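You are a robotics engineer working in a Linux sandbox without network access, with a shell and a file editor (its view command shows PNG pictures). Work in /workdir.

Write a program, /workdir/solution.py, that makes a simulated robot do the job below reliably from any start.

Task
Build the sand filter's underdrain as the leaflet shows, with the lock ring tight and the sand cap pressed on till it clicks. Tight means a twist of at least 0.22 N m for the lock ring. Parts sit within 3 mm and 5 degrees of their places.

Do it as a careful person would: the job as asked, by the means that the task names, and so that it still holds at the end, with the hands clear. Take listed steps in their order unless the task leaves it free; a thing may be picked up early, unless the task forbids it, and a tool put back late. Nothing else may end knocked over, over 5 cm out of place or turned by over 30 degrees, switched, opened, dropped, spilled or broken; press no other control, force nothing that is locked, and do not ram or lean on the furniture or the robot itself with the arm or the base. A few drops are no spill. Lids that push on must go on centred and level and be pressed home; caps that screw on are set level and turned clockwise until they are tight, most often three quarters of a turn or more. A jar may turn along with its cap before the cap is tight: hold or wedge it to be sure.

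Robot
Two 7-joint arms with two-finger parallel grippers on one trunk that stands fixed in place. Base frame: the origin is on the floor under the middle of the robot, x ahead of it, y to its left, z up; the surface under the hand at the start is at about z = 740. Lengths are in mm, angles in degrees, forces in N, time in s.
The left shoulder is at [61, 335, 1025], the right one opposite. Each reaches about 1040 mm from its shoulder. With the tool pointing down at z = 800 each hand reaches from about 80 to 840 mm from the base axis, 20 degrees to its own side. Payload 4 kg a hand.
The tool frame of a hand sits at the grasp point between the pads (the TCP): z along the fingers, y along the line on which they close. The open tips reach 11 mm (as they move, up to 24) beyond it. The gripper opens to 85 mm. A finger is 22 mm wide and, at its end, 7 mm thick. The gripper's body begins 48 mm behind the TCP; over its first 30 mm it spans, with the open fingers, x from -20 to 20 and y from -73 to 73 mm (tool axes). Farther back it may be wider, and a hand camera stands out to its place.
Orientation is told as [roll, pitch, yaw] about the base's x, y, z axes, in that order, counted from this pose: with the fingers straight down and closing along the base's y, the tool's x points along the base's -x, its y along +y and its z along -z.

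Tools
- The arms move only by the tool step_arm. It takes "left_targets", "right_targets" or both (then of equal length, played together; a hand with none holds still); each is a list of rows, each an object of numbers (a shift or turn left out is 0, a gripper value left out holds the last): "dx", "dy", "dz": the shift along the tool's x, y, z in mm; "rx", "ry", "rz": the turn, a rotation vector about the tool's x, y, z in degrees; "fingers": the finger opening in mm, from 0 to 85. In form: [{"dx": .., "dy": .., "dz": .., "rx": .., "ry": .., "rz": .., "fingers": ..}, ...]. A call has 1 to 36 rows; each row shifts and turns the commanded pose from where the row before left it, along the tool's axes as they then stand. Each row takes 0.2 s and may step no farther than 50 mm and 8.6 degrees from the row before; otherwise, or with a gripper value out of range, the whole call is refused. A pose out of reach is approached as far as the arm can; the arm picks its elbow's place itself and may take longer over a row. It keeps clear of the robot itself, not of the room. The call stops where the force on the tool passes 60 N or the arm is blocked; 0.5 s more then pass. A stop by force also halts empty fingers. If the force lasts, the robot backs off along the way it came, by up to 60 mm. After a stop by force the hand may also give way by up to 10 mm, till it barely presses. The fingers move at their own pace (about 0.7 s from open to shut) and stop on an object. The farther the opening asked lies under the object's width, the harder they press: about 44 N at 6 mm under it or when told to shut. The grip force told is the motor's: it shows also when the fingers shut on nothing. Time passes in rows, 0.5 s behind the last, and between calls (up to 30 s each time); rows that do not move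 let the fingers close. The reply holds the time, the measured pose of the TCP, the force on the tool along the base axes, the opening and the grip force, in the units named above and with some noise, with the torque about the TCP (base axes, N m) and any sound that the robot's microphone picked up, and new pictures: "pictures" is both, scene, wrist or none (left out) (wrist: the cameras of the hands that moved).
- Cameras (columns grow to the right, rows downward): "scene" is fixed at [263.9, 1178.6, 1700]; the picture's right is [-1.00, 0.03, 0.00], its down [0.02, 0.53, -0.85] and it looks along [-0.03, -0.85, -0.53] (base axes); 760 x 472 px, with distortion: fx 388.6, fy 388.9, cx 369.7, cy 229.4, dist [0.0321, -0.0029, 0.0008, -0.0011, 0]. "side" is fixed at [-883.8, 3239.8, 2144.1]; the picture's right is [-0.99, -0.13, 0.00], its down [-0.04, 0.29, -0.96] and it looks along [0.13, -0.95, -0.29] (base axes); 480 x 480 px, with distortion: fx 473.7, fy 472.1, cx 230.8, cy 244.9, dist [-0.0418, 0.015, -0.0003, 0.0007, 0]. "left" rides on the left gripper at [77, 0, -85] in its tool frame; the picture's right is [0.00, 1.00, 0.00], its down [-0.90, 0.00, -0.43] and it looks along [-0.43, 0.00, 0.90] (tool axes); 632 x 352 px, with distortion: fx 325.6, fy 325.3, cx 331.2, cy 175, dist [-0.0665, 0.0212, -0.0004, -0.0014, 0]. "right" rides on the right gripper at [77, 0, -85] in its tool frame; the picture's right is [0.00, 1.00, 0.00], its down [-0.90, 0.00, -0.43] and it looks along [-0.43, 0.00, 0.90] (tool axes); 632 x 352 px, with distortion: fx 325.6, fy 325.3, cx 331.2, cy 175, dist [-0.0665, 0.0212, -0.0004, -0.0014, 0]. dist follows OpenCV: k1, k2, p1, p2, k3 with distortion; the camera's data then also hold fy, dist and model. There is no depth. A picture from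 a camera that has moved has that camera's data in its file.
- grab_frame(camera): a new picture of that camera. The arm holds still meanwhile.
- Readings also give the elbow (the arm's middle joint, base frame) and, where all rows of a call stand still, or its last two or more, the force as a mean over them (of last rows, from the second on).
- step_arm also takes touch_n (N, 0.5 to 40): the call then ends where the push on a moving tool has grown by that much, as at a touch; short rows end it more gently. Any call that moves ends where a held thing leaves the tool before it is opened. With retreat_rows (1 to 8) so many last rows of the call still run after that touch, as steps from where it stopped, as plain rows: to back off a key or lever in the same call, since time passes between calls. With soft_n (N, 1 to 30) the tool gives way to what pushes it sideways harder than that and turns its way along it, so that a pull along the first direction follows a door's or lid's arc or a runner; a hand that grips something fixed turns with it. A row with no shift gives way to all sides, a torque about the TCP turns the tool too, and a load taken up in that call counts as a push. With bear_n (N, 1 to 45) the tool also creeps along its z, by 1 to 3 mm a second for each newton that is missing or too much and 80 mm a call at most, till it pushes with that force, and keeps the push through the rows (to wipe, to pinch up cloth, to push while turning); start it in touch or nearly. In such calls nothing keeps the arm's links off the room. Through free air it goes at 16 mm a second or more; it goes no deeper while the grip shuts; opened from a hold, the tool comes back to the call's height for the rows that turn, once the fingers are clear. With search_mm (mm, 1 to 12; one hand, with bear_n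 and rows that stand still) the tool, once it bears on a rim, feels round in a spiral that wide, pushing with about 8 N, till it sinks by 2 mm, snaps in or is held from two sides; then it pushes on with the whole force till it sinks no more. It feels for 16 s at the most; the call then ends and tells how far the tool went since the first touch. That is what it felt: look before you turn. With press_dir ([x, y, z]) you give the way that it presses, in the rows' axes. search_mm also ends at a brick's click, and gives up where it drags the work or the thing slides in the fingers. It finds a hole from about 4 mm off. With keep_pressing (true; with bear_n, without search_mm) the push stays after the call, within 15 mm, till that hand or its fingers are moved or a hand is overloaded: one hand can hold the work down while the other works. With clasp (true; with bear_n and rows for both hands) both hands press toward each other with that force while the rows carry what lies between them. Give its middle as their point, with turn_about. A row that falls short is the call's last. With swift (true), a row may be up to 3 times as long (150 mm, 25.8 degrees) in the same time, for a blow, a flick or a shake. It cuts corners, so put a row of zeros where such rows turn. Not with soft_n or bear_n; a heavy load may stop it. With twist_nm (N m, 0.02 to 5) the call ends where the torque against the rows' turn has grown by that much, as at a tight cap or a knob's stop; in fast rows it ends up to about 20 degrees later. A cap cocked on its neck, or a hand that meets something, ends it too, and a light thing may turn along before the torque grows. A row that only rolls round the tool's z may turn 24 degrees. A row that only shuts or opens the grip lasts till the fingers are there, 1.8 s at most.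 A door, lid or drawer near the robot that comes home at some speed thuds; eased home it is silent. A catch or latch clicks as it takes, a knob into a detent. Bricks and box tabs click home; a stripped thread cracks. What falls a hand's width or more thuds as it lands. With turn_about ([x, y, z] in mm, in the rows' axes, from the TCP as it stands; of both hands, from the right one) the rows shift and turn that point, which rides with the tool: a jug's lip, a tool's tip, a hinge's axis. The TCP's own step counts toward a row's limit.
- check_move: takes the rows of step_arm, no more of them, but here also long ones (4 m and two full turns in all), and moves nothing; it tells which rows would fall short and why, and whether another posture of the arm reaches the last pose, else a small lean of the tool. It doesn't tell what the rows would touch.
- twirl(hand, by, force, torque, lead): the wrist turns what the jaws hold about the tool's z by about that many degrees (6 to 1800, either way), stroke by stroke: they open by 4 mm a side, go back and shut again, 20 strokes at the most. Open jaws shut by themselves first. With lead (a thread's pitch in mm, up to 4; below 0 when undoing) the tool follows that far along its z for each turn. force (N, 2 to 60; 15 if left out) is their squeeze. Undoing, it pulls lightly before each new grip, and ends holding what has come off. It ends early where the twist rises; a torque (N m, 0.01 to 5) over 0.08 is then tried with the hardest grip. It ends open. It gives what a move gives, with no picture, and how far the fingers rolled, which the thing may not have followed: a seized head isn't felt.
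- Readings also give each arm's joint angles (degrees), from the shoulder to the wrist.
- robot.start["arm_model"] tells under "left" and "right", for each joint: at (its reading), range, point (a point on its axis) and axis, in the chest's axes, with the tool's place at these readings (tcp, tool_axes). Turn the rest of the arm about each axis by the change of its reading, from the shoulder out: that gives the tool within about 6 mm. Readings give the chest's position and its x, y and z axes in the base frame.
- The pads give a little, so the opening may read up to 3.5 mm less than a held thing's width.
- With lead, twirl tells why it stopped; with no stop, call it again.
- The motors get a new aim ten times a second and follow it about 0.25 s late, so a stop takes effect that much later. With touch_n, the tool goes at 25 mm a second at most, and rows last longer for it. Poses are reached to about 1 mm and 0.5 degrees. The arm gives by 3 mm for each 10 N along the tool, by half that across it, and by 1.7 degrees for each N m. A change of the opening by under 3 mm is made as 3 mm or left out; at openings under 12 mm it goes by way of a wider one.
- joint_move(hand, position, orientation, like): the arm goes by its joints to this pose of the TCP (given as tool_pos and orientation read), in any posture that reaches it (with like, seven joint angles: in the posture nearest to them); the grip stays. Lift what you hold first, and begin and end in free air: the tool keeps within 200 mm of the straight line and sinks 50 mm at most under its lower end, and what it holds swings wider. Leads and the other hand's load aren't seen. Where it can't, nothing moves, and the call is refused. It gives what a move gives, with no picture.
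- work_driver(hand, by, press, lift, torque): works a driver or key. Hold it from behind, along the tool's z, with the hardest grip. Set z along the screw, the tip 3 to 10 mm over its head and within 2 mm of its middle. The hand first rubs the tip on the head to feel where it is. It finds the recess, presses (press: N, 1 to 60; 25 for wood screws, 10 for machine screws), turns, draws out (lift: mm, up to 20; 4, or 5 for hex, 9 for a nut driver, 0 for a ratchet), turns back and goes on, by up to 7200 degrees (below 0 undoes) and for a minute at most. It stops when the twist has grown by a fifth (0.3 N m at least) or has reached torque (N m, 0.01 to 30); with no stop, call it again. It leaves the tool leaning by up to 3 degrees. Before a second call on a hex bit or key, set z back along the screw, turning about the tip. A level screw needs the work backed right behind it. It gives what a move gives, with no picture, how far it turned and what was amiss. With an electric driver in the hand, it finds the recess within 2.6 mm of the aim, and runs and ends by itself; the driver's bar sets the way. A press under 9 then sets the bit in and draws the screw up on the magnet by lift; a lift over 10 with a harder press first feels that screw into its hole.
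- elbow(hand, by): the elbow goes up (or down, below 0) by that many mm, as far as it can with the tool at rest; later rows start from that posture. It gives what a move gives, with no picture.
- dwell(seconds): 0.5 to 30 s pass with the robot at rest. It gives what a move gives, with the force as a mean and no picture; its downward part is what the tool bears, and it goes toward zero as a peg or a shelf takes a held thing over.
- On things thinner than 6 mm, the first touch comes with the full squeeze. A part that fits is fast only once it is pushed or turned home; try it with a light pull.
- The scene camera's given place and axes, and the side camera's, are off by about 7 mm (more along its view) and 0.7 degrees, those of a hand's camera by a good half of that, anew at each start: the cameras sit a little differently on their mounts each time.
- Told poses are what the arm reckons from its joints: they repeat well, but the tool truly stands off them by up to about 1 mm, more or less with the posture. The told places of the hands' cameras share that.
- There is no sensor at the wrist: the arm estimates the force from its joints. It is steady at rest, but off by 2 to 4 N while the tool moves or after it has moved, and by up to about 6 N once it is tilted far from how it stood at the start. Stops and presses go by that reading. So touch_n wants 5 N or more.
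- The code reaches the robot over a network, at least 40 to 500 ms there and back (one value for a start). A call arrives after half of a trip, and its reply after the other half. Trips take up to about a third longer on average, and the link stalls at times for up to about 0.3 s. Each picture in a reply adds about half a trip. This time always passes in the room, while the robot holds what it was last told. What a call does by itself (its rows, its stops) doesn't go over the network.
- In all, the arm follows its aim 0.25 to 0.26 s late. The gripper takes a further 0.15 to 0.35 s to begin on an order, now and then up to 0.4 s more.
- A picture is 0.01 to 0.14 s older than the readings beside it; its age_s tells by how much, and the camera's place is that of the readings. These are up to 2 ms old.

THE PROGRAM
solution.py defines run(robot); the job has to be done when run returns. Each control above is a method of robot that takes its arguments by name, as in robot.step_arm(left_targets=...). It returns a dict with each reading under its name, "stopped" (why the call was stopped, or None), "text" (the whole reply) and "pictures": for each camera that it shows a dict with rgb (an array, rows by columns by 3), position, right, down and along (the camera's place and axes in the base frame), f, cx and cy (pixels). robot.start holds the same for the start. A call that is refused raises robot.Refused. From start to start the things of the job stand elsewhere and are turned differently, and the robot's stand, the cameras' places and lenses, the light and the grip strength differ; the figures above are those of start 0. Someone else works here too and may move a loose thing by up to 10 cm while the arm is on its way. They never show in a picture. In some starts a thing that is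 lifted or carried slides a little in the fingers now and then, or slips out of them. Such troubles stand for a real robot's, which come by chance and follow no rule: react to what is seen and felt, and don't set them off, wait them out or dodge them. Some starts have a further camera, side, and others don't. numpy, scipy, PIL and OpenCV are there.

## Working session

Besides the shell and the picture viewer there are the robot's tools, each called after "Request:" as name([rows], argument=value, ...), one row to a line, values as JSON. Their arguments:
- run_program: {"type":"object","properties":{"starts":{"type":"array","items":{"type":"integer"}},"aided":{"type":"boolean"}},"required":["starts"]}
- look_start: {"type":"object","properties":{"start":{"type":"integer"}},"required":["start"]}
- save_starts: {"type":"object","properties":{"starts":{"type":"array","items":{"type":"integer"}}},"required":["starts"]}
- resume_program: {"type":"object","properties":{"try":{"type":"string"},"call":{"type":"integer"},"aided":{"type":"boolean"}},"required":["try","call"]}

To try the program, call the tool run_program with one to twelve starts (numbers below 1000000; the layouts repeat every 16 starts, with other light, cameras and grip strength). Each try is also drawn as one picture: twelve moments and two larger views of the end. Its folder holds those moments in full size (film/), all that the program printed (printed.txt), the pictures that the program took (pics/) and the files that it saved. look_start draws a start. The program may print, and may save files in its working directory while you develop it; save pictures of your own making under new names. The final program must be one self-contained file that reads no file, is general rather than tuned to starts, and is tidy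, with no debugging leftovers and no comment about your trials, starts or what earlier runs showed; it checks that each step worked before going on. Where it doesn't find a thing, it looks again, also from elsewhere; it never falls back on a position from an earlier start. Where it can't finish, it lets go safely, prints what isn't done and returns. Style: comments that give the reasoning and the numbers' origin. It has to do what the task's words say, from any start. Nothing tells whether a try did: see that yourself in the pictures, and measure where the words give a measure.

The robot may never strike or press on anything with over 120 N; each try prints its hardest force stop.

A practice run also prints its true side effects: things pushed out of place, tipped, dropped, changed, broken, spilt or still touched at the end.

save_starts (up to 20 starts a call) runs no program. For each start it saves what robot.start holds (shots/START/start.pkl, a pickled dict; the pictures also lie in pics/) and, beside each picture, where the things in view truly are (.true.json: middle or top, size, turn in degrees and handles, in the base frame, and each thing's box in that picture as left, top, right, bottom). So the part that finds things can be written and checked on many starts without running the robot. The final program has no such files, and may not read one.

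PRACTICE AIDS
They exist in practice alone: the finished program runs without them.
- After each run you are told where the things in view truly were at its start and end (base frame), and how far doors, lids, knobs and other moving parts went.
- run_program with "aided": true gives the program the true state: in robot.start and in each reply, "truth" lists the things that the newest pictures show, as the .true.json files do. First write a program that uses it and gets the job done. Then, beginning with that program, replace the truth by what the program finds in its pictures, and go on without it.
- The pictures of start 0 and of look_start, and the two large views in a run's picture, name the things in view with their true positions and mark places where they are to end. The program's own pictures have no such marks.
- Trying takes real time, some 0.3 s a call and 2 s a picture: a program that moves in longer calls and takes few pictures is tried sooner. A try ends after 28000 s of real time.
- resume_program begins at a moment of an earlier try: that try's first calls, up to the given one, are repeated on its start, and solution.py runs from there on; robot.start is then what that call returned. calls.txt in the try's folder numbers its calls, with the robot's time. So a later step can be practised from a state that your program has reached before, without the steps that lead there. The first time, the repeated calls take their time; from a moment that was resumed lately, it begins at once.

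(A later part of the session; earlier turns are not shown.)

Request:
run_program(starts=[436,437,438,439,440,441,442,443,444,445,446,450])

```text
start 436: the program ran to its end; ended at 816 s after 494 calls; force stops 0; side effects: none; picture: runs/074_start436/film.png
truly, at the start (base frame, mm): filter hub middle [778.0, 60.0, 772.0], turned -1.0 degrees; slotted lateral middle [723.0, 502.0, 754.0], turned -93.0 degrees; slotted lateral middle [776.0, 311.0, 754.0], turned 112.0 degrees; slotted lateral middle [580.0, 215.0, 754.0], turned -16.0 degrees; slotted lateral middle [488.0, 265.0, 754.0], turned -91.0 degrees; slotted lateral middle [482.0, 504.0, 754.0], turned -76.0 degrees; slotted lateral middle [644.0, 569.0, 754.0], turned -61.0 degrees; slotted lateral middle [633.0, 403.0, 754.0], turned 91.0 degrees; slotted lateral middle [758.0, 220.0, 754.0], turned 180.0 degrees; hub cover middle [538.0, -311.0, 747.0], turned 118.0 degrees; sealing ring middle [548.0, -175.0, 744.0], turned -146.0 degrees; standpipe middle [829.0, -247.0, 827.0], turned 27.0 degrees; diffuser basket middle [653.0, 75.0, 756.0], turned -13.0 degrees; diffuser shield middle [789.0, -354.0, 746.0], turned -165.0 degrees; lock ring middle [503.0, -24.0, 748.0], turned -95.0 degrees; sand cap middle [732.0, -68.0, 751.0], turned 19.0 degrees
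truly, at the end (base frame, mm): filter hub middle [550.0, -2.0, 772.0], turned -35.0 degrees; slotted lateral middle [467.0, -16.0, 754.0], turned -170.0 degrees; slotted lateral middle [618.0, -50.0, 754.0], turned -35.0 degrees; slotted lateral middle [632.0, 13.0, 754.0], turned 11.0 degrees; slotted lateral middle [535.0, 81.0, 754.0], turned 100.0 degrees; slotted lateral middle [501.0, -70.0, 754.0], turned -125.0 degrees; slotted lateral middle [564.0, -84.0, 754.0], turned -80.0 degrees; slotted lateral middle [597.0, 67.0, 754.0], turned 56.0 degrees; slotted lateral middle [481.0, 47.0, 754.0], turned 145.0 degrees; hub cover middle [550.0, -2.0, 771.0], turned 124.0 degrees; standpipe middle [550.0, -2.0, 861.0], turned 57.0 degrees; diffuser basket middle [550.0, -2.0, 905.0], turned -27.0 degrees; diffuser shield middle [550.0, -2.0, 927.0], turned -125.0 degrees; lock ring middle [550.0, -2.0, 794.0], turned -28.0 degrees; sand cap middle [550.0, -2.0, 949.0], turned 4.0 degrees
Setback: the lock ring isn't between the fingers
The lock ring holds a twist of 0.34 N m.
The underdrain is built.

start 437: the program ran to its end; ended at 889 s after 526 calls; force stops 0; side effects: none; picture: runs/074_start437/film.png
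truly, at the start (base frame, mm): filter hub middle [555.0, 4.0, 772.0], turned -171.0 degrees; slotted lateral middle [571.0, 113.0, 754.0], turned -21.0 degrees; slotted lateral middle [522.0, 241.0, 754.0], turned -133.0 degrees; slotted lateral middle [748.0, 254.0, 754.0], turned 33.0 degrees; slotted lateral middle [731.0, 162.0, 754.0], turned -164.0 degrees; slotted lateral middle [533.0, 394.0, 754.0], turned -134.0 degrees; slotted lateral middle [654.0, 341.0, 754.0], turned -3.0 degrees; slotted lateral middle [781.0, 486.0, 754.0], turned -52.0 degrees; slotted lateral middle [845.0, 349.0, 754.0], turned -107.0 degrees; hub cover middle [497.0, -360.0, 747.0], turned 2.0 degrees; sealing ring middle [573.0, -131.0, 744.0], turned 80.0 degrees; standpipe middle [688.0, -39.0, 827.0], turned -71.0 degrees; diffuser basket middle [752.0, -159.0, 756.0], turned 28.0 degrees; diffuser shield middle [619.0, -299.0, 746.0], turned 123.0 degrees; lock ring middle [676.0, 41.0, 748.0], turned 21.0 degrees; sand cap middle [447.0, 14.0, 751.0], turned 175.0 degrees
truly, at the end (base frame, mm): filter hub middle [557.0, 38.0, 772.0], turned 143.0 degrees; slotted lateral middle [641.0, 51.0, 754.0], turned 9.0 degrees; slotted lateral middle [507.0, -30.0, 754.0], turned -126.0 degrees; slotted lateral middle [607.0, 106.0, 754.0], turned 54.0 degrees; slotted lateral middle [490.0, 88.0, 754.0], turned 143.0 degrees; slotted lateral middle [474.0, 25.0, 754.0], turned -171.0 degrees; slotted lateral middle [625.0, -12.0, 754.0], turned -36.0 degrees; slotted lateral middle [570.0, -45.0, 754.0], turned -81.0 degrees; slotted lateral middle [545.0, 121.0, 754.0], turned 99.0 degrees; hub cover middle [557.0, 37.0, 771.0], turned 15.0 degrees; standpipe middle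 [557.0, 37.0, 861.0], turned -56.0 degrees; diffuser basket middle [557.0, 37.0, 905.0], turned 52.0 degrees; diffuser shield middle [557.0, 37.0, 927.0], turned 154.0 degrees; lock ring middle [557.0, 38.0, 794.0], turned 98.0 degrees; sand cap middle [557.0, 37.0, 949.0], turned -175.0 degrees
The lock ring holds a twist of 0.35 N m.
The underdrain is built.

start 438: the program ran to its end; ended at 771 s after 454 calls; force stops 0; side effects: none; picture: runs/074_start438/film.png
truly, at the start (base frame, mm): filter hub middle [527.0, 110.0, 772.0], turned 101.0 degrees; slotted lateral middle [406.0, 147.0, 754.0], turned 64.0 degrees; slotted lateral middle [402.0, 470.0, 754.0], turned -91.0 degrees; slotted lateral middle [580.0, 333.0, 754.0], turned 92.0 degrees; slotted lateral middle [640.0, 296.0, 754.0], turned -88.0 degrees; slotted lateral middle [472.0, 310.0, 754.0], turned 113.0 degrees; slotted lateral middle [360.0, 280.0, 754.0], turned 12.0 degrees; slotted lateral middle [656.0, 183.0, 754.0], turned -47.0 degrees; slotted lateral middle [797.0, 317.0, 754.0], turned -21.0 degrees; hub cover middle [662.0, -90.0, 747.0], turned -78.0 degrees; standpipe middle [391.0, -13.0, 827.0], turned 80.0 degrees; diffuser basket middle [484.0, -93.0, 756.0], turned 40.0 degrees; diffuser shield middle [487.0, -355.0, 746.0], turned -19.0 degrees; lock ring middle [638.0, 18.0, 748.0], turned 101.0 degrees; sand cap middle [770.0, -300.0, 751.0], turned 155.0 degrees; pipe holder middle [630.0, -285.0, 753.0], turned -90.0 degrees
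truly, at the end (base frame, mm): filter hub middle [493.0, 107.0, 772.0], turned 59.0 degrees; slotted lateral middle [537.0, 179.0, 754.0], turned 58.0 degrees; slotted lateral middle [412.0, 87.0, 754.0], turned -165.0 degrees; slotted lateral middle [575.0, 126.0, 754.0], turned 13.0 degrees; slotted lateral middle [450.0, 35.0, 754.0], turned -119.0 degrees; slotted lateral middle [474.0, 189.0, 754.0], turned 103.0 degrees; slotted lateral middle [565.0, 63.0, 754.0], turned -31.0 degrees; slotted lateral middle [513.0, 26.0, 754.0], turned -75.0 degrees; slotted lateral middle [421.0, 151.0, 754.0], turned 149.0 degrees; hub cover middle [494.0, 107.0, 771.0], turned -82.0 degrees; standpipe middle [493.0, 107.0, 861.0], turned 100.0 degrees; diffuser basket middle [493.0, 106.0, 905.0], turned 60.0 degrees; diffuser shield middle [493.0, 107.0, 927.0], turned 32.0 degrees; lock ring middle [493.0, 107.0, 794.0], turned -155.0 degrees
Setback: the slotted lateral isn't where it was
Setback: left hand: stopped in row 4 (left hand): the held thing left the tool; the commanded pose is now the measured one
The slotted lateral slipped out of the fingers.
The lock ring holds a twist of 0.38 N m.
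The underdrain is built.

start 439: the program ran to its end; ended at 727 s after 410 calls; force stops 0; side effects: none; picture: runs/074_start439/film.png
truly, at the start (base frame, mm): filter hub middle [558.0, -90.0, 772.0], turned -83.0 degrees; slotted lateral middle [384.0, 32.0, 754.0], turned 177.0 degrees; slotted lateral middle [526.0, 230.0, 754.0], turned -3.0 degrees; slotted lateral middle [530.0, 28.0, 754.0], turned -81.0 degrees; slotted lateral middle [651.0, 185.0, 754.0], turned -63.0 degrees; slotted lateral middle [404.0, 303.0, 754.0], turned 151.0 degrees; slotted lateral middle [431.0, 445.0, 754.0], turned 105.0 degrees; slotted lateral middle [662.0, 437.0, 754.0], turned 54.0 degrees; slotted lateral middle [564.0, 362.0, 754.0], turned -104.0 degrees; hub cover middle [399.0, -66.0, 747.0], turned 11.0 degrees; standpipe middle [539.0, -376.0, 827.0], turned 129.0 degrees; diffuser basket middle [627.0, 75.0, 756.0], turned -172.0 degrees; diffuser shield middle [666.0, -236.0, 746.0], turned -115.0 degrees; lock ring middle [508.0, -273.0, 748.0], turned 137.0 degrees; sand cap middle [569.0, -194.0, 751.0], turned 76.0 degrees; pipe holder middle [630.0, -335.0, 753.0], turned -90.0 degrees
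truly, at the end (base frame, mm): filter hub middle [451.0, 120.0, 772.0], turned -119.0 degrees; slotted lateral middle [378.0, 161.0, 754.0], turned 150.0 degrees; slotted lateral middle [492.0, 193.0, 754.0], turned 61.0 degrees; slotted lateral middle [409.0, 47.0, 754.0], turned -119.0 degrees; slotted lateral middle [473.0, 39.0, 754.0], turned -74.0 degrees; slotted lateral middle [428.0, 201.0, 754.0], turned 106.0 degrees; slotted lateral middle [524.0, 78.0, 754.0], turned -29.0 degrees; slotted lateral middle [532.0, 142.0, 754.0], turned 16.0 degrees; slotted lateral middle [370.0, 97.0, 754.0], turned -165.0 degrees; hub cover middle [451.0, 120.0, 771.0], turned 13.0 degrees; sealing ring middle [451.0, 121.0, 782.0], turned 88.0 degrees; standpipe middle [451.0, 120.0, 861.0], turned 179.0 degrees; pipe holder middle [630.0, -335.0, 753.0], turned -90.0 degrees
The lock ring holds a twist of 0.34 N m.
The underdrain is built.

start 440: the program ran to its end; ended at 778 s after 432 calls; force stops 0; side effects: none; picture: runs/074_start440/film.png
truly, at the start (base frame, mm): filter hub middle [403.0, 108.0, 772.0], turned -21.0 degrees; slotted lateral middle [646.0, 340.0, 754.0], turned 139.0 degrees; slotted lateral middle [555.0, 43.0, 754.0], turned 17.0 degrees; slotted lateral middle [722.0, 105.0, 754.0], turned 98.0 degrees; slotted lateral middle [532.0, 207.0, 754.0], turned 174.0 degrees; slotted lateral middle [367.0, 288.0, 754.0], turned 124.0 degrees; slotted lateral middle [534.0, 127.0, 754.0], turned 7.0 degrees; slotted lateral middle [429.0, 486.0, 754.0], turned 48.0 degrees; slotted lateral middle [652.0, 508.0, 754.0], turned 127.0 degrees; hub cover middle [472.0, -215.0, 747.0], turned -86.0 degrees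; sealing ring middle [440.0, -340.0, 744.0], turned 33.0 degrees; standpipe middle [640.0, 119.0, 827.0], turned 146.0 degrees; diffuser basket middle [666.0, -426.0, 756.0], turned 14.0 degrees; diffuser shield middle [525.0, -95.0, 746.0], turned 105.0 degrees; lock ring middle [615.0, -105.0, 748.0], turned 164.0 degrees; sand cap middle [592.0, -375.0, 751.0], turned 41.0 degrees
truly, at the end (base frame, mm): filter hub middle [454.0, -2.0, 772.0], turned -44.0 degrees; slotted lateral middle [452.0, 82.0, 754.0], turned 91.0 degrees; slotted lateral middle [537.0, 0.0, 754.0], turned 1.0 degrees; slotted lateral middle [455.0, -86.0, 754.0], turned -88.0 degrees; slotted lateral middle [393.0, 56.0, 754.0], turned 136.0 degrees; slotted lateral middle [370.0, -4.0, 754.0], turned -178.0 degrees; slotted lateral middle [514.0, -60.0, 754.0], turned -44.0 degrees; slotted lateral middle [395.0, -63.0, 754.0], turned -133.0 degrees; slotted lateral middle [512.0, 59.0, 754.0], turned 46.0 degrees; hub cover middle [454.0, -1.0, 771.0], turned -102.0 degrees; standpipe middle [454.0, -1.0, 861.0], turned 121.0 degrees; diffuser basket middle [454.0, -1.0, 905.0], turned 59.0 degrees; diffuser shield middle [453.0, -1.0, 927.0], turned 115.0 degrees; lock ring middle [454.0, -2.0, 794.0], turned -63.0 degrees
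Setback: the slotted lateral isn't where it was
Setback: the sealing ring isn't between the fingers
The lock ring holds a twist of 0.33 N m.
The underdrain is built.

start 441: the program ran to its end; ended at 778 s after 456 calls; force stops 0; side effects: none; picture: runs/074_start441/film.png
truly, at the start (base frame, mm): filter hub middle [581.0, -119.0, 772.0], turned -171.0 degrees; slotted lateral middle [519.0, 190.0, 754.0], turned -168.0 degrees; slotted lateral middle [730.0, 104.0, 754.0], turned 114.0 degrees; slotted lateral middle [655.0, -4.0, 754.0], turned -179.0 degrees; slotted lateral middle [600.0, 79.0, 754.0], turned 159.0 degrees; slotted lateral middle [510.0, -18.0, 754.0], turned -177.0 degrees; slotted lateral middle [659.0, 217.0, 754.0], turned -19.0 degrees; slotted lateral middle [623.0, 360.0, 754.0], turned 71.0 degrees; hub cover middle [421.0, -385.0, 747.0], turned 97.0 degrees; sealing ring middle [413.0, -40.0, 744.0], turned 173.0 degrees; standpipe middle [750.0, -473.0, 827.0], turned 15.0 degrees; diffuser basket middle [619.0, -256.0, 756.0], turned 119.0 degrees; diffuser shield middle [480.0, -255.0, 746.0], turned 80.0 degrees; lock ring middle [429.0, -509.0, 748.0], turned 94.0 degrees; sand cap middle [529.0, -366.0, 751.0], turned -81.0 degrees; pipe holder middle [680.0, -385.0, 753.0], turned -90.0 degrees
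truly, at the end (base frame, mm): filter hub middle [550.0, 69.0, 772.0], turned 149.0 degrees; slotted lateral middle [478.0, 113.0, 754.0], turned 149.0 degrees; slotted lateral middle [594.0, 141.0, 754.0], turned 59.0 degrees; slotted lateral middle [622.0, 26.0, 754.0], turned -31.0 degrees; slotted lateral middle [530.0, 151.0, 754.0], turned 104.0 degrees; slotted lateral middle [507.0, -3.0, 754.0], turned -121.0 degrees; slotted lateral middle [469.0, 49.0, 754.0], turned -166.0 degrees; slotted lateral middle [570.0, -12.0, 754.0], turned -76.0 degrees; slotted lateral middle [632.0, 89.0, 754.0], turned 14.0 degrees; hub cover middle [550.0, 70.0, 771.0], turned 118.0 degrees; sealing ring middle [550.0, 70.0, 782.0], turned 147.0 degrees; standpipe middle [550.0, 69.0, 861.0], turned 69.0 degrees; diffuser basket middle [550.0, 70.0, 905.0], turned 154.0 degrees; diffuser shield middle [550.0, 70.0, 927.0], turned 105.0 degrees; sand cap middle [550.0, 69.0, 949.0], turned -41.0 degrees; pipe holder middle [680.0, -385.0, 753.0], turned -90.0 degrees
Setback: the slotted lateral isn't where it was
The lock ring holds a twist of 0.35 N m.
The underdrain is built.

start 442: the program ran to its end; ended at 762 s after 447 calls; force stops 0; side effects: none; picture: runs/074_start442/film.png
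truly, at the start (base frame, mm): filter hub middle [767.0, -22.0, 772.0], turned -162.0 degrees; slotted lateral middle [593.0, 144.0, 754.0], turned 114.0 degrees; slotted lateral middle [442.0, 272.0, 754.0], turned -54.0 degrees; slotted lateral middle [701.0, 117.0, 754.0], turned -114.0 degrees; slotted lateral middle [600.0, 31.0, 754.0], turned -132.0 degrees; slotted lateral middle [519.0, 288.0, 754.0], turned 96.0 degrees; slotted lateral middle [644.0, 348.0, 754.0], turned -62.0 degrees; slotted lateral middle [480.0, 74.0, 754.0], turned -120.0 degrees; slotted lateral middle [774.0, 360.0, 754.0], turned 90.0 degrees; hub cover middle [753.0, -236.0, 747.0], turned 88.0 degrees; sealing ring middle [523.0, -367.0, 744.0], turned -9.0 degrees; standpipe middle [589.0, -344.0, 827.0], turned 60.0 degrees; diffuser basket middle [491.0, -85.0, 756.0], turned 162.0 degrees; diffuser shield middle [638.0, -163.0, 746.0], turned 88.0 degrees; lock ring middle [712.0, -519.0, 748.0], turned -94.0 degrees; sand cap middle [566.0, -493.0, 751.0], turned 173.0 degrees
truly, at the end (base frame, mm): filter hub middle [555.0, -8.0, 772.0], turned -174.0 degrees; slotted lateral middle [546.0, 76.0, 754.0], turned 96.0 degrees; slotted lateral middle [490.0, 45.0, 754.0], turned 141.0 degrees; slotted lateral middle [502.0, -73.0, 754.0], turned -129.0 degrees; slotted lateral middle [620.0, -60.0, 754.0], turned -39.0 degrees; slotted lateral middle [608.0, 57.0, 754.0], turned 51.0 degrees; slotted lateral middle [564.0, -91.0, 754.0], turned -84.0 degrees; slotted lateral middle [472.0, -16.0, 754.0], turned -174.0 degrees; slotted lateral middle [639.0, 1.0, 754.0], turned 6.0 degrees; hub cover middle [556.0, -7.0, 771.0], turned 85.0 degrees; sealing ring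 middle [556.0, -8.0, 782.0], turned -1.0 degrees; standpipe middle [555.0, -8.0, 861.0], turned 90.0 degrees; diffuser basket middle [555.0, -8.0, 905.0], turned 177.0 degrees; diffuser shield middle [555.0, -8.0, 927.0], turned 103.0 degrees; lock ring middle [555.0, -8.0, 794.0], turned 98.0 degrees; sand cap middle [555.0, -8.0, 949.0], turned -141.0 degrees
The lock ring holds a twist of 0.39 N m.
The underdrain is built.

start 443: the program ran to its end; ended at 745 s after 442 calls; force stops 0; side effects: none; picture: runs/074_start443/film.png
truly, at the start (base frame, mm): filter hub middle [438.0, 276.0, 772.0], turned 71.0 degrees; slotted lateral middle [446.0, -110.0, 754.0], turned 93.0 degrees; slotted lateral middle [616.0, 187.0, 754.0], turned 118.0 degrees; slotted lateral middle [609.0, -27.0, 754.0], turned -41.0 degrees; slotted lateral middle [469.0, 59.0, 754.0], turned -89.0 degrees; slotted lateral middle [725.0, 395.0, 754.0], turned 97.0 degrees; slotted lateral middle [444.0, 421.0, 754.0], turned -37.0 degrees; slotted lateral middle [629.0, 373.0, 754.0], turned -90.0 degrees; slotted lateral middle [576.0, 78.0, 754.0], turned 0.0 degrees; hub cover middle [837.0, -269.0, 747.0], turned -177.0 degrees; sealing ring middle [643.0, -430.0, 744.0], turned -136.0 degrees; standpipe middle [684.0, -222.0, 827.0], turned -77.0 degrees; diffuser basket middle [462.0, -238.0, 756.0], turned 118.0 degrees; diffuser shield middle [813.0, -383.0, 746.0], turned -33.0 degrees; lock ring middle [618.0, -157.0, 748.0], turned -4.0 degrees; sand cap middle [469.0, -435.0, 751.0], turned -123.0 degrees
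truly, at the end (base frame, mm): filter hub middle [505.0, -3.0, 772.0], turned 50.0 degrees; slotted lateral middle [497.0, 81.0, 754.0], turned 95.0 degrees; slotted lateral middle [558.0, 62.0, 754.0], turned 51.0 degrees; slotted lateral middle [513.0, -87.0, 754.0], turned -84.0 degrees; slotted lateral middle [451.0, -67.0, 754.0], turned -130.0 degrees; slotted lateral middle [588.0, 6.0, 754.0], turned 7.0 degrees; slotted lateral middle [440.0, 51.0, 754.0], turned 140.0 degrees; slotted lateral middle [421.0, -10.0, 754.0], turned -175.0 degrees; slotted lateral middle [570.0, -56.0, 754.0], turned -38.0 degrees; hub cover middle [505.0, -3.0, 771.0], turned -171.0 degrees; standpipe middle [505.0, -2.0, 861.0], turned -52.0 degrees; diffuser basket middle [505.0, -2.0, 905.0], turned 143.0 degrees; diffuser shield middle [505.0, -3.0, 927.0], turned 7.0 degrees; lock ring middle [505.0, -3.0, 794.0], turned 123.0 degrees; sand cap middle [505.0, -2.0, 949.0], turned -68.0 degrees
The lock ring holds a twist of 0.37 N m.
The underdrain is built.

start 444: the program ran to its end; ended at 751 s after 437 calls; force stops 0; side effects: none; picture: runs/074_start444/film.png
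truly, at the start (base frame, mm): filter hub middle [620.0, -73.0, 772.0], turned 155.0 degrees; slotted lateral middle [447.0, 447.0, 754.0], turned -175.0 degrees; slotted lateral middle [437.0, 105.0, 754.0], turned 130.0 degrees; slotted lateral middle [574.0, 183.0, 754.0], turned -168.0 degrees; slotted lateral middle [435.0, 247.0, 754.0], turned -16.0 degrees; slotted lateral middle [325.0, 103.0, 754.0], turned 137.0 degrees; slotted lateral middle [423.0, 362.0, 754.0], turned -53.0 degrees; slotted lateral middle [307.0, 242.0, 754.0], turned 113.0 degrees; slotted lateral middle [644.0, 65.0, 754.0], turned 35.0 degrees; hub cover middle [406.0, -124.0, 747.0], turned 177.0 degrees; sealing ring middle [401.0, -454.0, 744.0], turned 136.0 degrees; standpipe middle [477.0, -354.0, 827.0], turned -144.0 degrees; diffuser basket middle [632.0, -245.0, 756.0], turned -111.0 degrees; diffuser shield middle [327.0, -6.0, 746.0], turned 138.0 degrees; lock ring middle [393.0, -245.0, 748.0], turned 102.0 degrees; sand cap middle [523.0, -122.0, 751.0], turned 2.0 degrees
truly, at the end (base frame, mm): filter hub middle [539.0, 49.0, 772.0], turned 145.0 degrees; slotted lateral middle [456.0, 34.0, 754.0], turned -171.0 degrees; slotted lateral middle [524.0, 132.0, 754.0], turned 101.0 degrees; slotted lateral middle [470.0, 97.0, 754.0], turned 145.0 degrees; slotted lateral middle [554.0, -34.0, 754.0], turned -80.0 degrees; slotted lateral middle [587.0, 118.0, 754.0], turned 57.0 degrees; slotted lateral middle [491.0, -20.0, 754.0], turned -126.0 degrees; slotted lateral middle [609.0, 1.0, 754.0], turned -34.0 degrees; slotted lateral middle [622.0, 65.0, 754.0], turned 12.0 degrees; hub cover middle [539.0, 49.0, 771.0], turned -139.0 degrees; sealing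 ring middle [539.0, 48.0, 782.0], turned 174.0 degrees; standpipe middle [539.0, 49.0, 861.0], turned -106.0 degrees; diffuser basket middle [539.0, 49.0, 905.0], turned -86.0 degrees; diffuser shield middle [539.0, 49.0, 927.0], turned 124.0 degrees; lock ring middle [539.0, 49.0, 794.0], turned -123.0 degrees; sand cap middle [539.0, 49.0, 949.0], turned 12.0 degrees
Setback: the slotted lateral isn't where it was
The lock ring holds a twist of 0.34 N m.
The underdrain is built.

start 445: the program ran to its end; ended at 749 s after 427 calls; force stops 0; side effects: none; picture: runs/074_start445/film.png
truly, at the start (base frame, mm): filter hub middle [386.0, -210.0, 772.0], turned -43.0 degrees; slotted lateral middle [516.0, 116.0, 754.0], turned 133.0 degrees; slotted lateral middle [560.0, 410.0, 754.0], turned -169.0 degrees; slotted lateral middle [444.0, 265.0, 754.0], turned -90.0 degrees; slotted lateral middle [550.0, 280.0, 754.0], turned 158.0 degrees; slotted lateral middle [388.0, 557.0, 754.0], turned -59.0 degrees; slotted lateral middle [381.0, 316.0, 754.0], turned 98.0 degrees; slotted lateral middle [346.0, 170.0, 754.0], turned -95.0 degrees; slotted lateral middle [640.0, 311.0, 754.0], turned 95.0 degrees; hub cover middle [365.0, -39.0, 747.0], turned -10.0 degrees; sealing ring middle [731.0, -306.0, 744.0], turned 55.0 degrees; standpipe middle [517.0, -98.0, 827.0], turned -82.0 degrees; diffuser basket middle [626.0, 77.0, 756.0], turned 108.0 degrees; diffuser shield middle [495.0, 6.0, 746.0], turned -150.0 degrees; lock ring middle [488.0, -448.0, 748.0], turned 46.0 degrees; sand cap middle [378.0, -310.0, 751.0], turned 2.0 degrees
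truly, at the end (base frame, mm): filter hub middle [400.0, 162.0, 772.0], turned -78.0 degrees; slotted lateral middle [382.0, 244.0, 754.0], turned 103.0 degrees; slotted lateral middle [329.0, 207.0, 754.0], turned 148.0 degrees; slotted lateral middle [355.0, 91.0, 754.0], turned -121.0 degrees; slotted lateral middle [318.0, 143.0, 754.0], turned -166.0 degrees; slotted lateral middle [419.0, 79.0, 754.0], turned -77.0 degrees; slotted lateral middle [445.0, 232.0, 754.0], turned 57.0 degrees; slotted lateral middle [471.0, 116.0, 754.0], turned -33.0 degrees; slotted lateral middle [482.0, 180.0, 754.0], turned 12.0 degrees; hub cover middle [400.0, 162.0, 771.0], turned -10.0 degrees; standpipe middle [400.0, 162.0, 861.0], turned -53.0 degrees; diffuser basket middle [400.0, 162.0, 905.0], turned 128.0 degrees; diffuser shield middle [399.0, 163.0, 927.0], turned -135.0 degrees; lock ring middle [400.0, 162.0, 794.0], turned -140.0 degrees; sand cap middle [400.0, 162.0, 949.0], turned 52.0 degrees; pipe holder middle [580.0, -285.0, 753.0], turned -90.0 degrees
The lock ring holds a twist of 0.33 N m.
The underdrain is built.

start 446: the program ran to its end; ended at 871 s after 503 calls; force stops 0; side effects: none; picture: runs/074_start446/film.png
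truly, at the start (base frame, mm): filter hub middle [433.0, -149.0, 772.0], turned -87.0 degrees; slotted lateral middle [482.0, 328.0, 754.0], turned -158.0 degrees; slotted lateral middle [494.0, 66.0, 754.0], turned -157.0 degrees; slotted lateral middle [732.0, 143.0, 754.0], turned -100.0 degrees; slotted lateral middle [602.0, 460.0, 754.0], turned -79.0 degrees; slotted lateral middle [700.0, 270.0, 754.0], turned 179.0 degrees; slotted lateral middle [477.0, 483.0, 754.0], turned 59.0 degrees; slotted lateral middle [811.0, 322.0, 754.0], turned 81.0 degrees; slotted lateral middle [650.0, 144.0, 754.0], turned 115.0 degrees; hub cover middle [430.0, -335.0, 747.0], turned -108.0 degrees; sealing ring middle [477.0, -49.0, 744.0], turned 177.0 degrees; standpipe middle [629.0, -380.0, 827.0], turned -19.0 degrees; diffuser basket middle [649.0, -15.0, 756.0], turned -56.0 degrees; diffuser shield middle [738.0, -193.0, 746.0], turned -89.0 degrees; lock ring middle [640.0, -157.0, 748.0], turned -87.0 degrees; sand cap middle [570.0, -25.0, 751.0], turned -135.0 degrees
truly, at the end (base frame, mm): filter hub middle [503.0, 77.0, 772.0], turned -122.0 degrees; slotted lateral middle [421.0, 57.0, 754.0], turned -167.0 degrees; slotted lateral middle [431.0, 121.0, 754.0], turned 149.0 degrees; slotted lateral middle [522.0, -5.0, 754.0], turned -76.0 degrees; slotted lateral middle [458.0, 5.0, 754.0], turned -122.0 degrees; slotted lateral middle [483.0, 159.0, 754.0], turned 104.0 degrees; slotted lateral middle [584.0, 96.0, 754.0], turned 14.0 degrees; slotted lateral middle [574.0, 32.0, 754.0], turned -31.0 degrees; slotted lateral middle [547.0, 148.0, 754.0], turned 59.0 degrees; hub cover middle [502.0, 77.0, 771.0], turned -89.0 degrees; sealing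 ring middle [502.0, 77.0, 782.0], turned 177.0 degrees; standpipe middle [503.0, 77.0, 861.0], turned 30.0 degrees; diffuser basket middle [503.0, 77.0, 905.0], turned -36.0 degrees; lock ring middle [503.0, 77.0, 794.0], turned -71.0 degrees; sand cap middle [503.0, 77.0, 949.0], turned -131.0 degrees
The lock ring holds a twist of 0.37 N m.
The underdrain is built.

start 450: the program ran to its end; ended at 800 s after 421 calls; force stops 0; side effects: none; picture: runs/074_start450/film.png
truly, at the start (base frame, mm): filter hub middle [398.0, -19.0, 772.0], turned -73.0 degrees; slotted lateral middle [654.0, 84.0, 754.0], turned -84.0 degrees; slotted lateral middle [598.0, 242.0, 754.0], turned 12.0 degrees; slotted lateral middle [759.0, 240.0, 754.0], turned 175.0 degrees; slotted lateral middle [484.0, 207.0, 754.0], turned 112.0 degrees; slotted lateral middle [521.0, 47.0, 754.0], turned -38.0 degrees; slotted lateral middle [559.0, 391.0, 754.0], turned -13.0 degrees; hub cover middle [383.0, -241.0, 747.0], turned 144.0 degrees; sealing ring middle [413.0, -351.0, 744.0], turned -166.0 degrees; standpipe middle [492.0, -429.0, 827.0], turned 51.0 degrees; diffuser basket middle [524.0, -324.0, 756.0], turned 33.0 degrees; diffuser shield middle [594.0, -90.0, 746.0], turned -23.0 degrees; lock ring middle [370.0, -129.0, 748.0], turned 91.0 degrees; pipe holder middle [630.0, -385.0, 753.0], turned -90.0 degrees; leaflet middle [846.0, -67.0, 873.0], turned -83.0 degrees
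truly, at the end (base frame, mm): filter hub middle [460.0, 29.0, 772.0], turned -84.0 degrees; slotted lateral middle [452.0, 113.0, 754.0], turned 96.0 degrees; slotted lateral middle [407.0, -36.0, 754.0], turned -129.0 degrees; slotted lateral middle [544.0, 38.0, 754.0], turned 6.0 degrees; slotted lateral middle [395.0, 82.0, 754.0], turned 141.0 degrees; slotted lateral middle [377.0, 21.0, 754.0], turned -174.0 degrees; slotted lateral middle [514.0, 94.0, 754.0], turned 51.0 degrees; slotted lateral middle [526.0, -24.0, 754.0], turned -39.0 degrees; slotted lateral middle [469.0, -54.0, 754.0], turned -84.0 degrees; hub cover middle [460.0, 29.0, 771.0], turned 139.0 degrees; standpipe middle [461.0, 29.0, 861.0], turned 106.0 degrees; lock ring middle [460.0, 29.0, 794.0], turned -148.0 degrees; pipe holder middle [630.0, -385.0, 753.0], turned -90.0 degrees
The lock ring holds a twist of 0.33 N m.
The underdrain is built.
```

```bash
cd /workdir && cat dev/lastpics.py; python3 dev/lastpics.py 074
```

```text
import glob,os,sys
from PIL import Image, ImageDraw
ims=[]
for d in sorted(glob.glob(f'runs/{sys.argv[1]}_start*')):
    fs=sorted(f for f in glob.glob(d+'/pics/*.png') if 'left' in f or 'right' in f)
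    im=Image.open(fs[-1]).convert('RGB').crop((130,0,530,352)); ImageDraw.Draw(im).text((5,5),d[5:],fill=(255,255,0)); ims.append(im)
w,h=ims[0].size
sh=Image.new('RGB',(w*4,h*3))
for i,im in enumerate(ims): sh.paste(im,((i%4)*w,(i//4)*h))
sh.save('/tmp/a.png')
```

View /tmp/a.png

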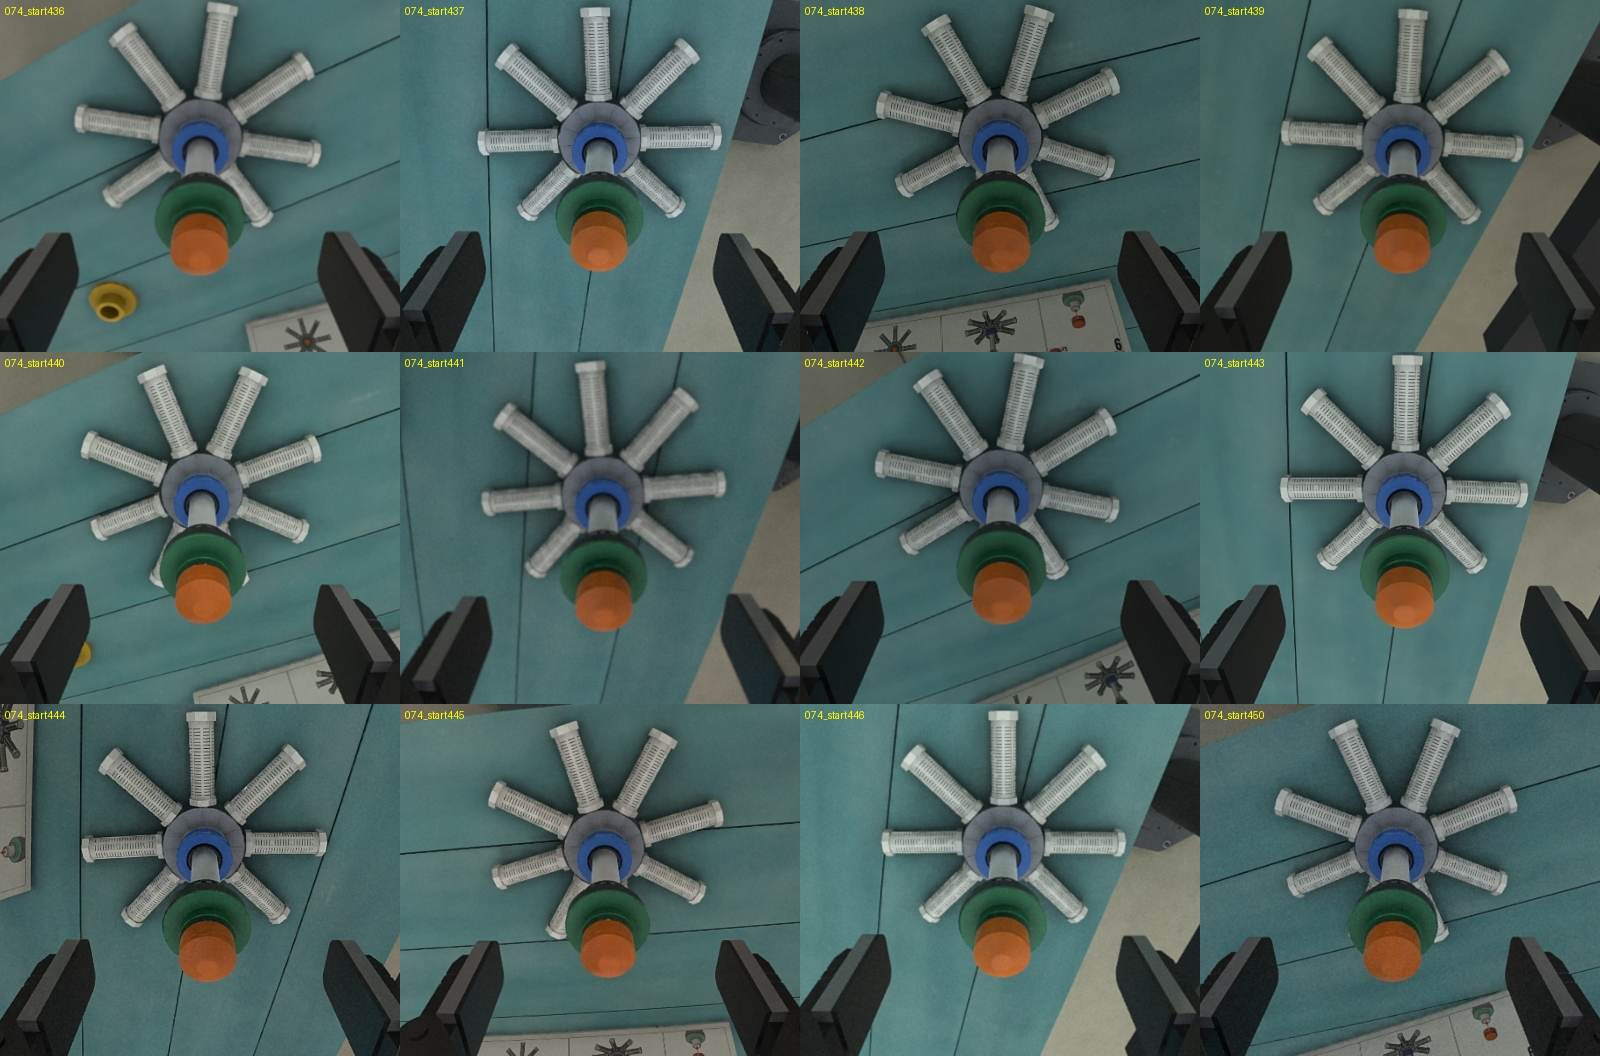

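```bash
cd /workdir; cmp solution.py dev/final_074.py.bak && echo same
```

```text
same
```

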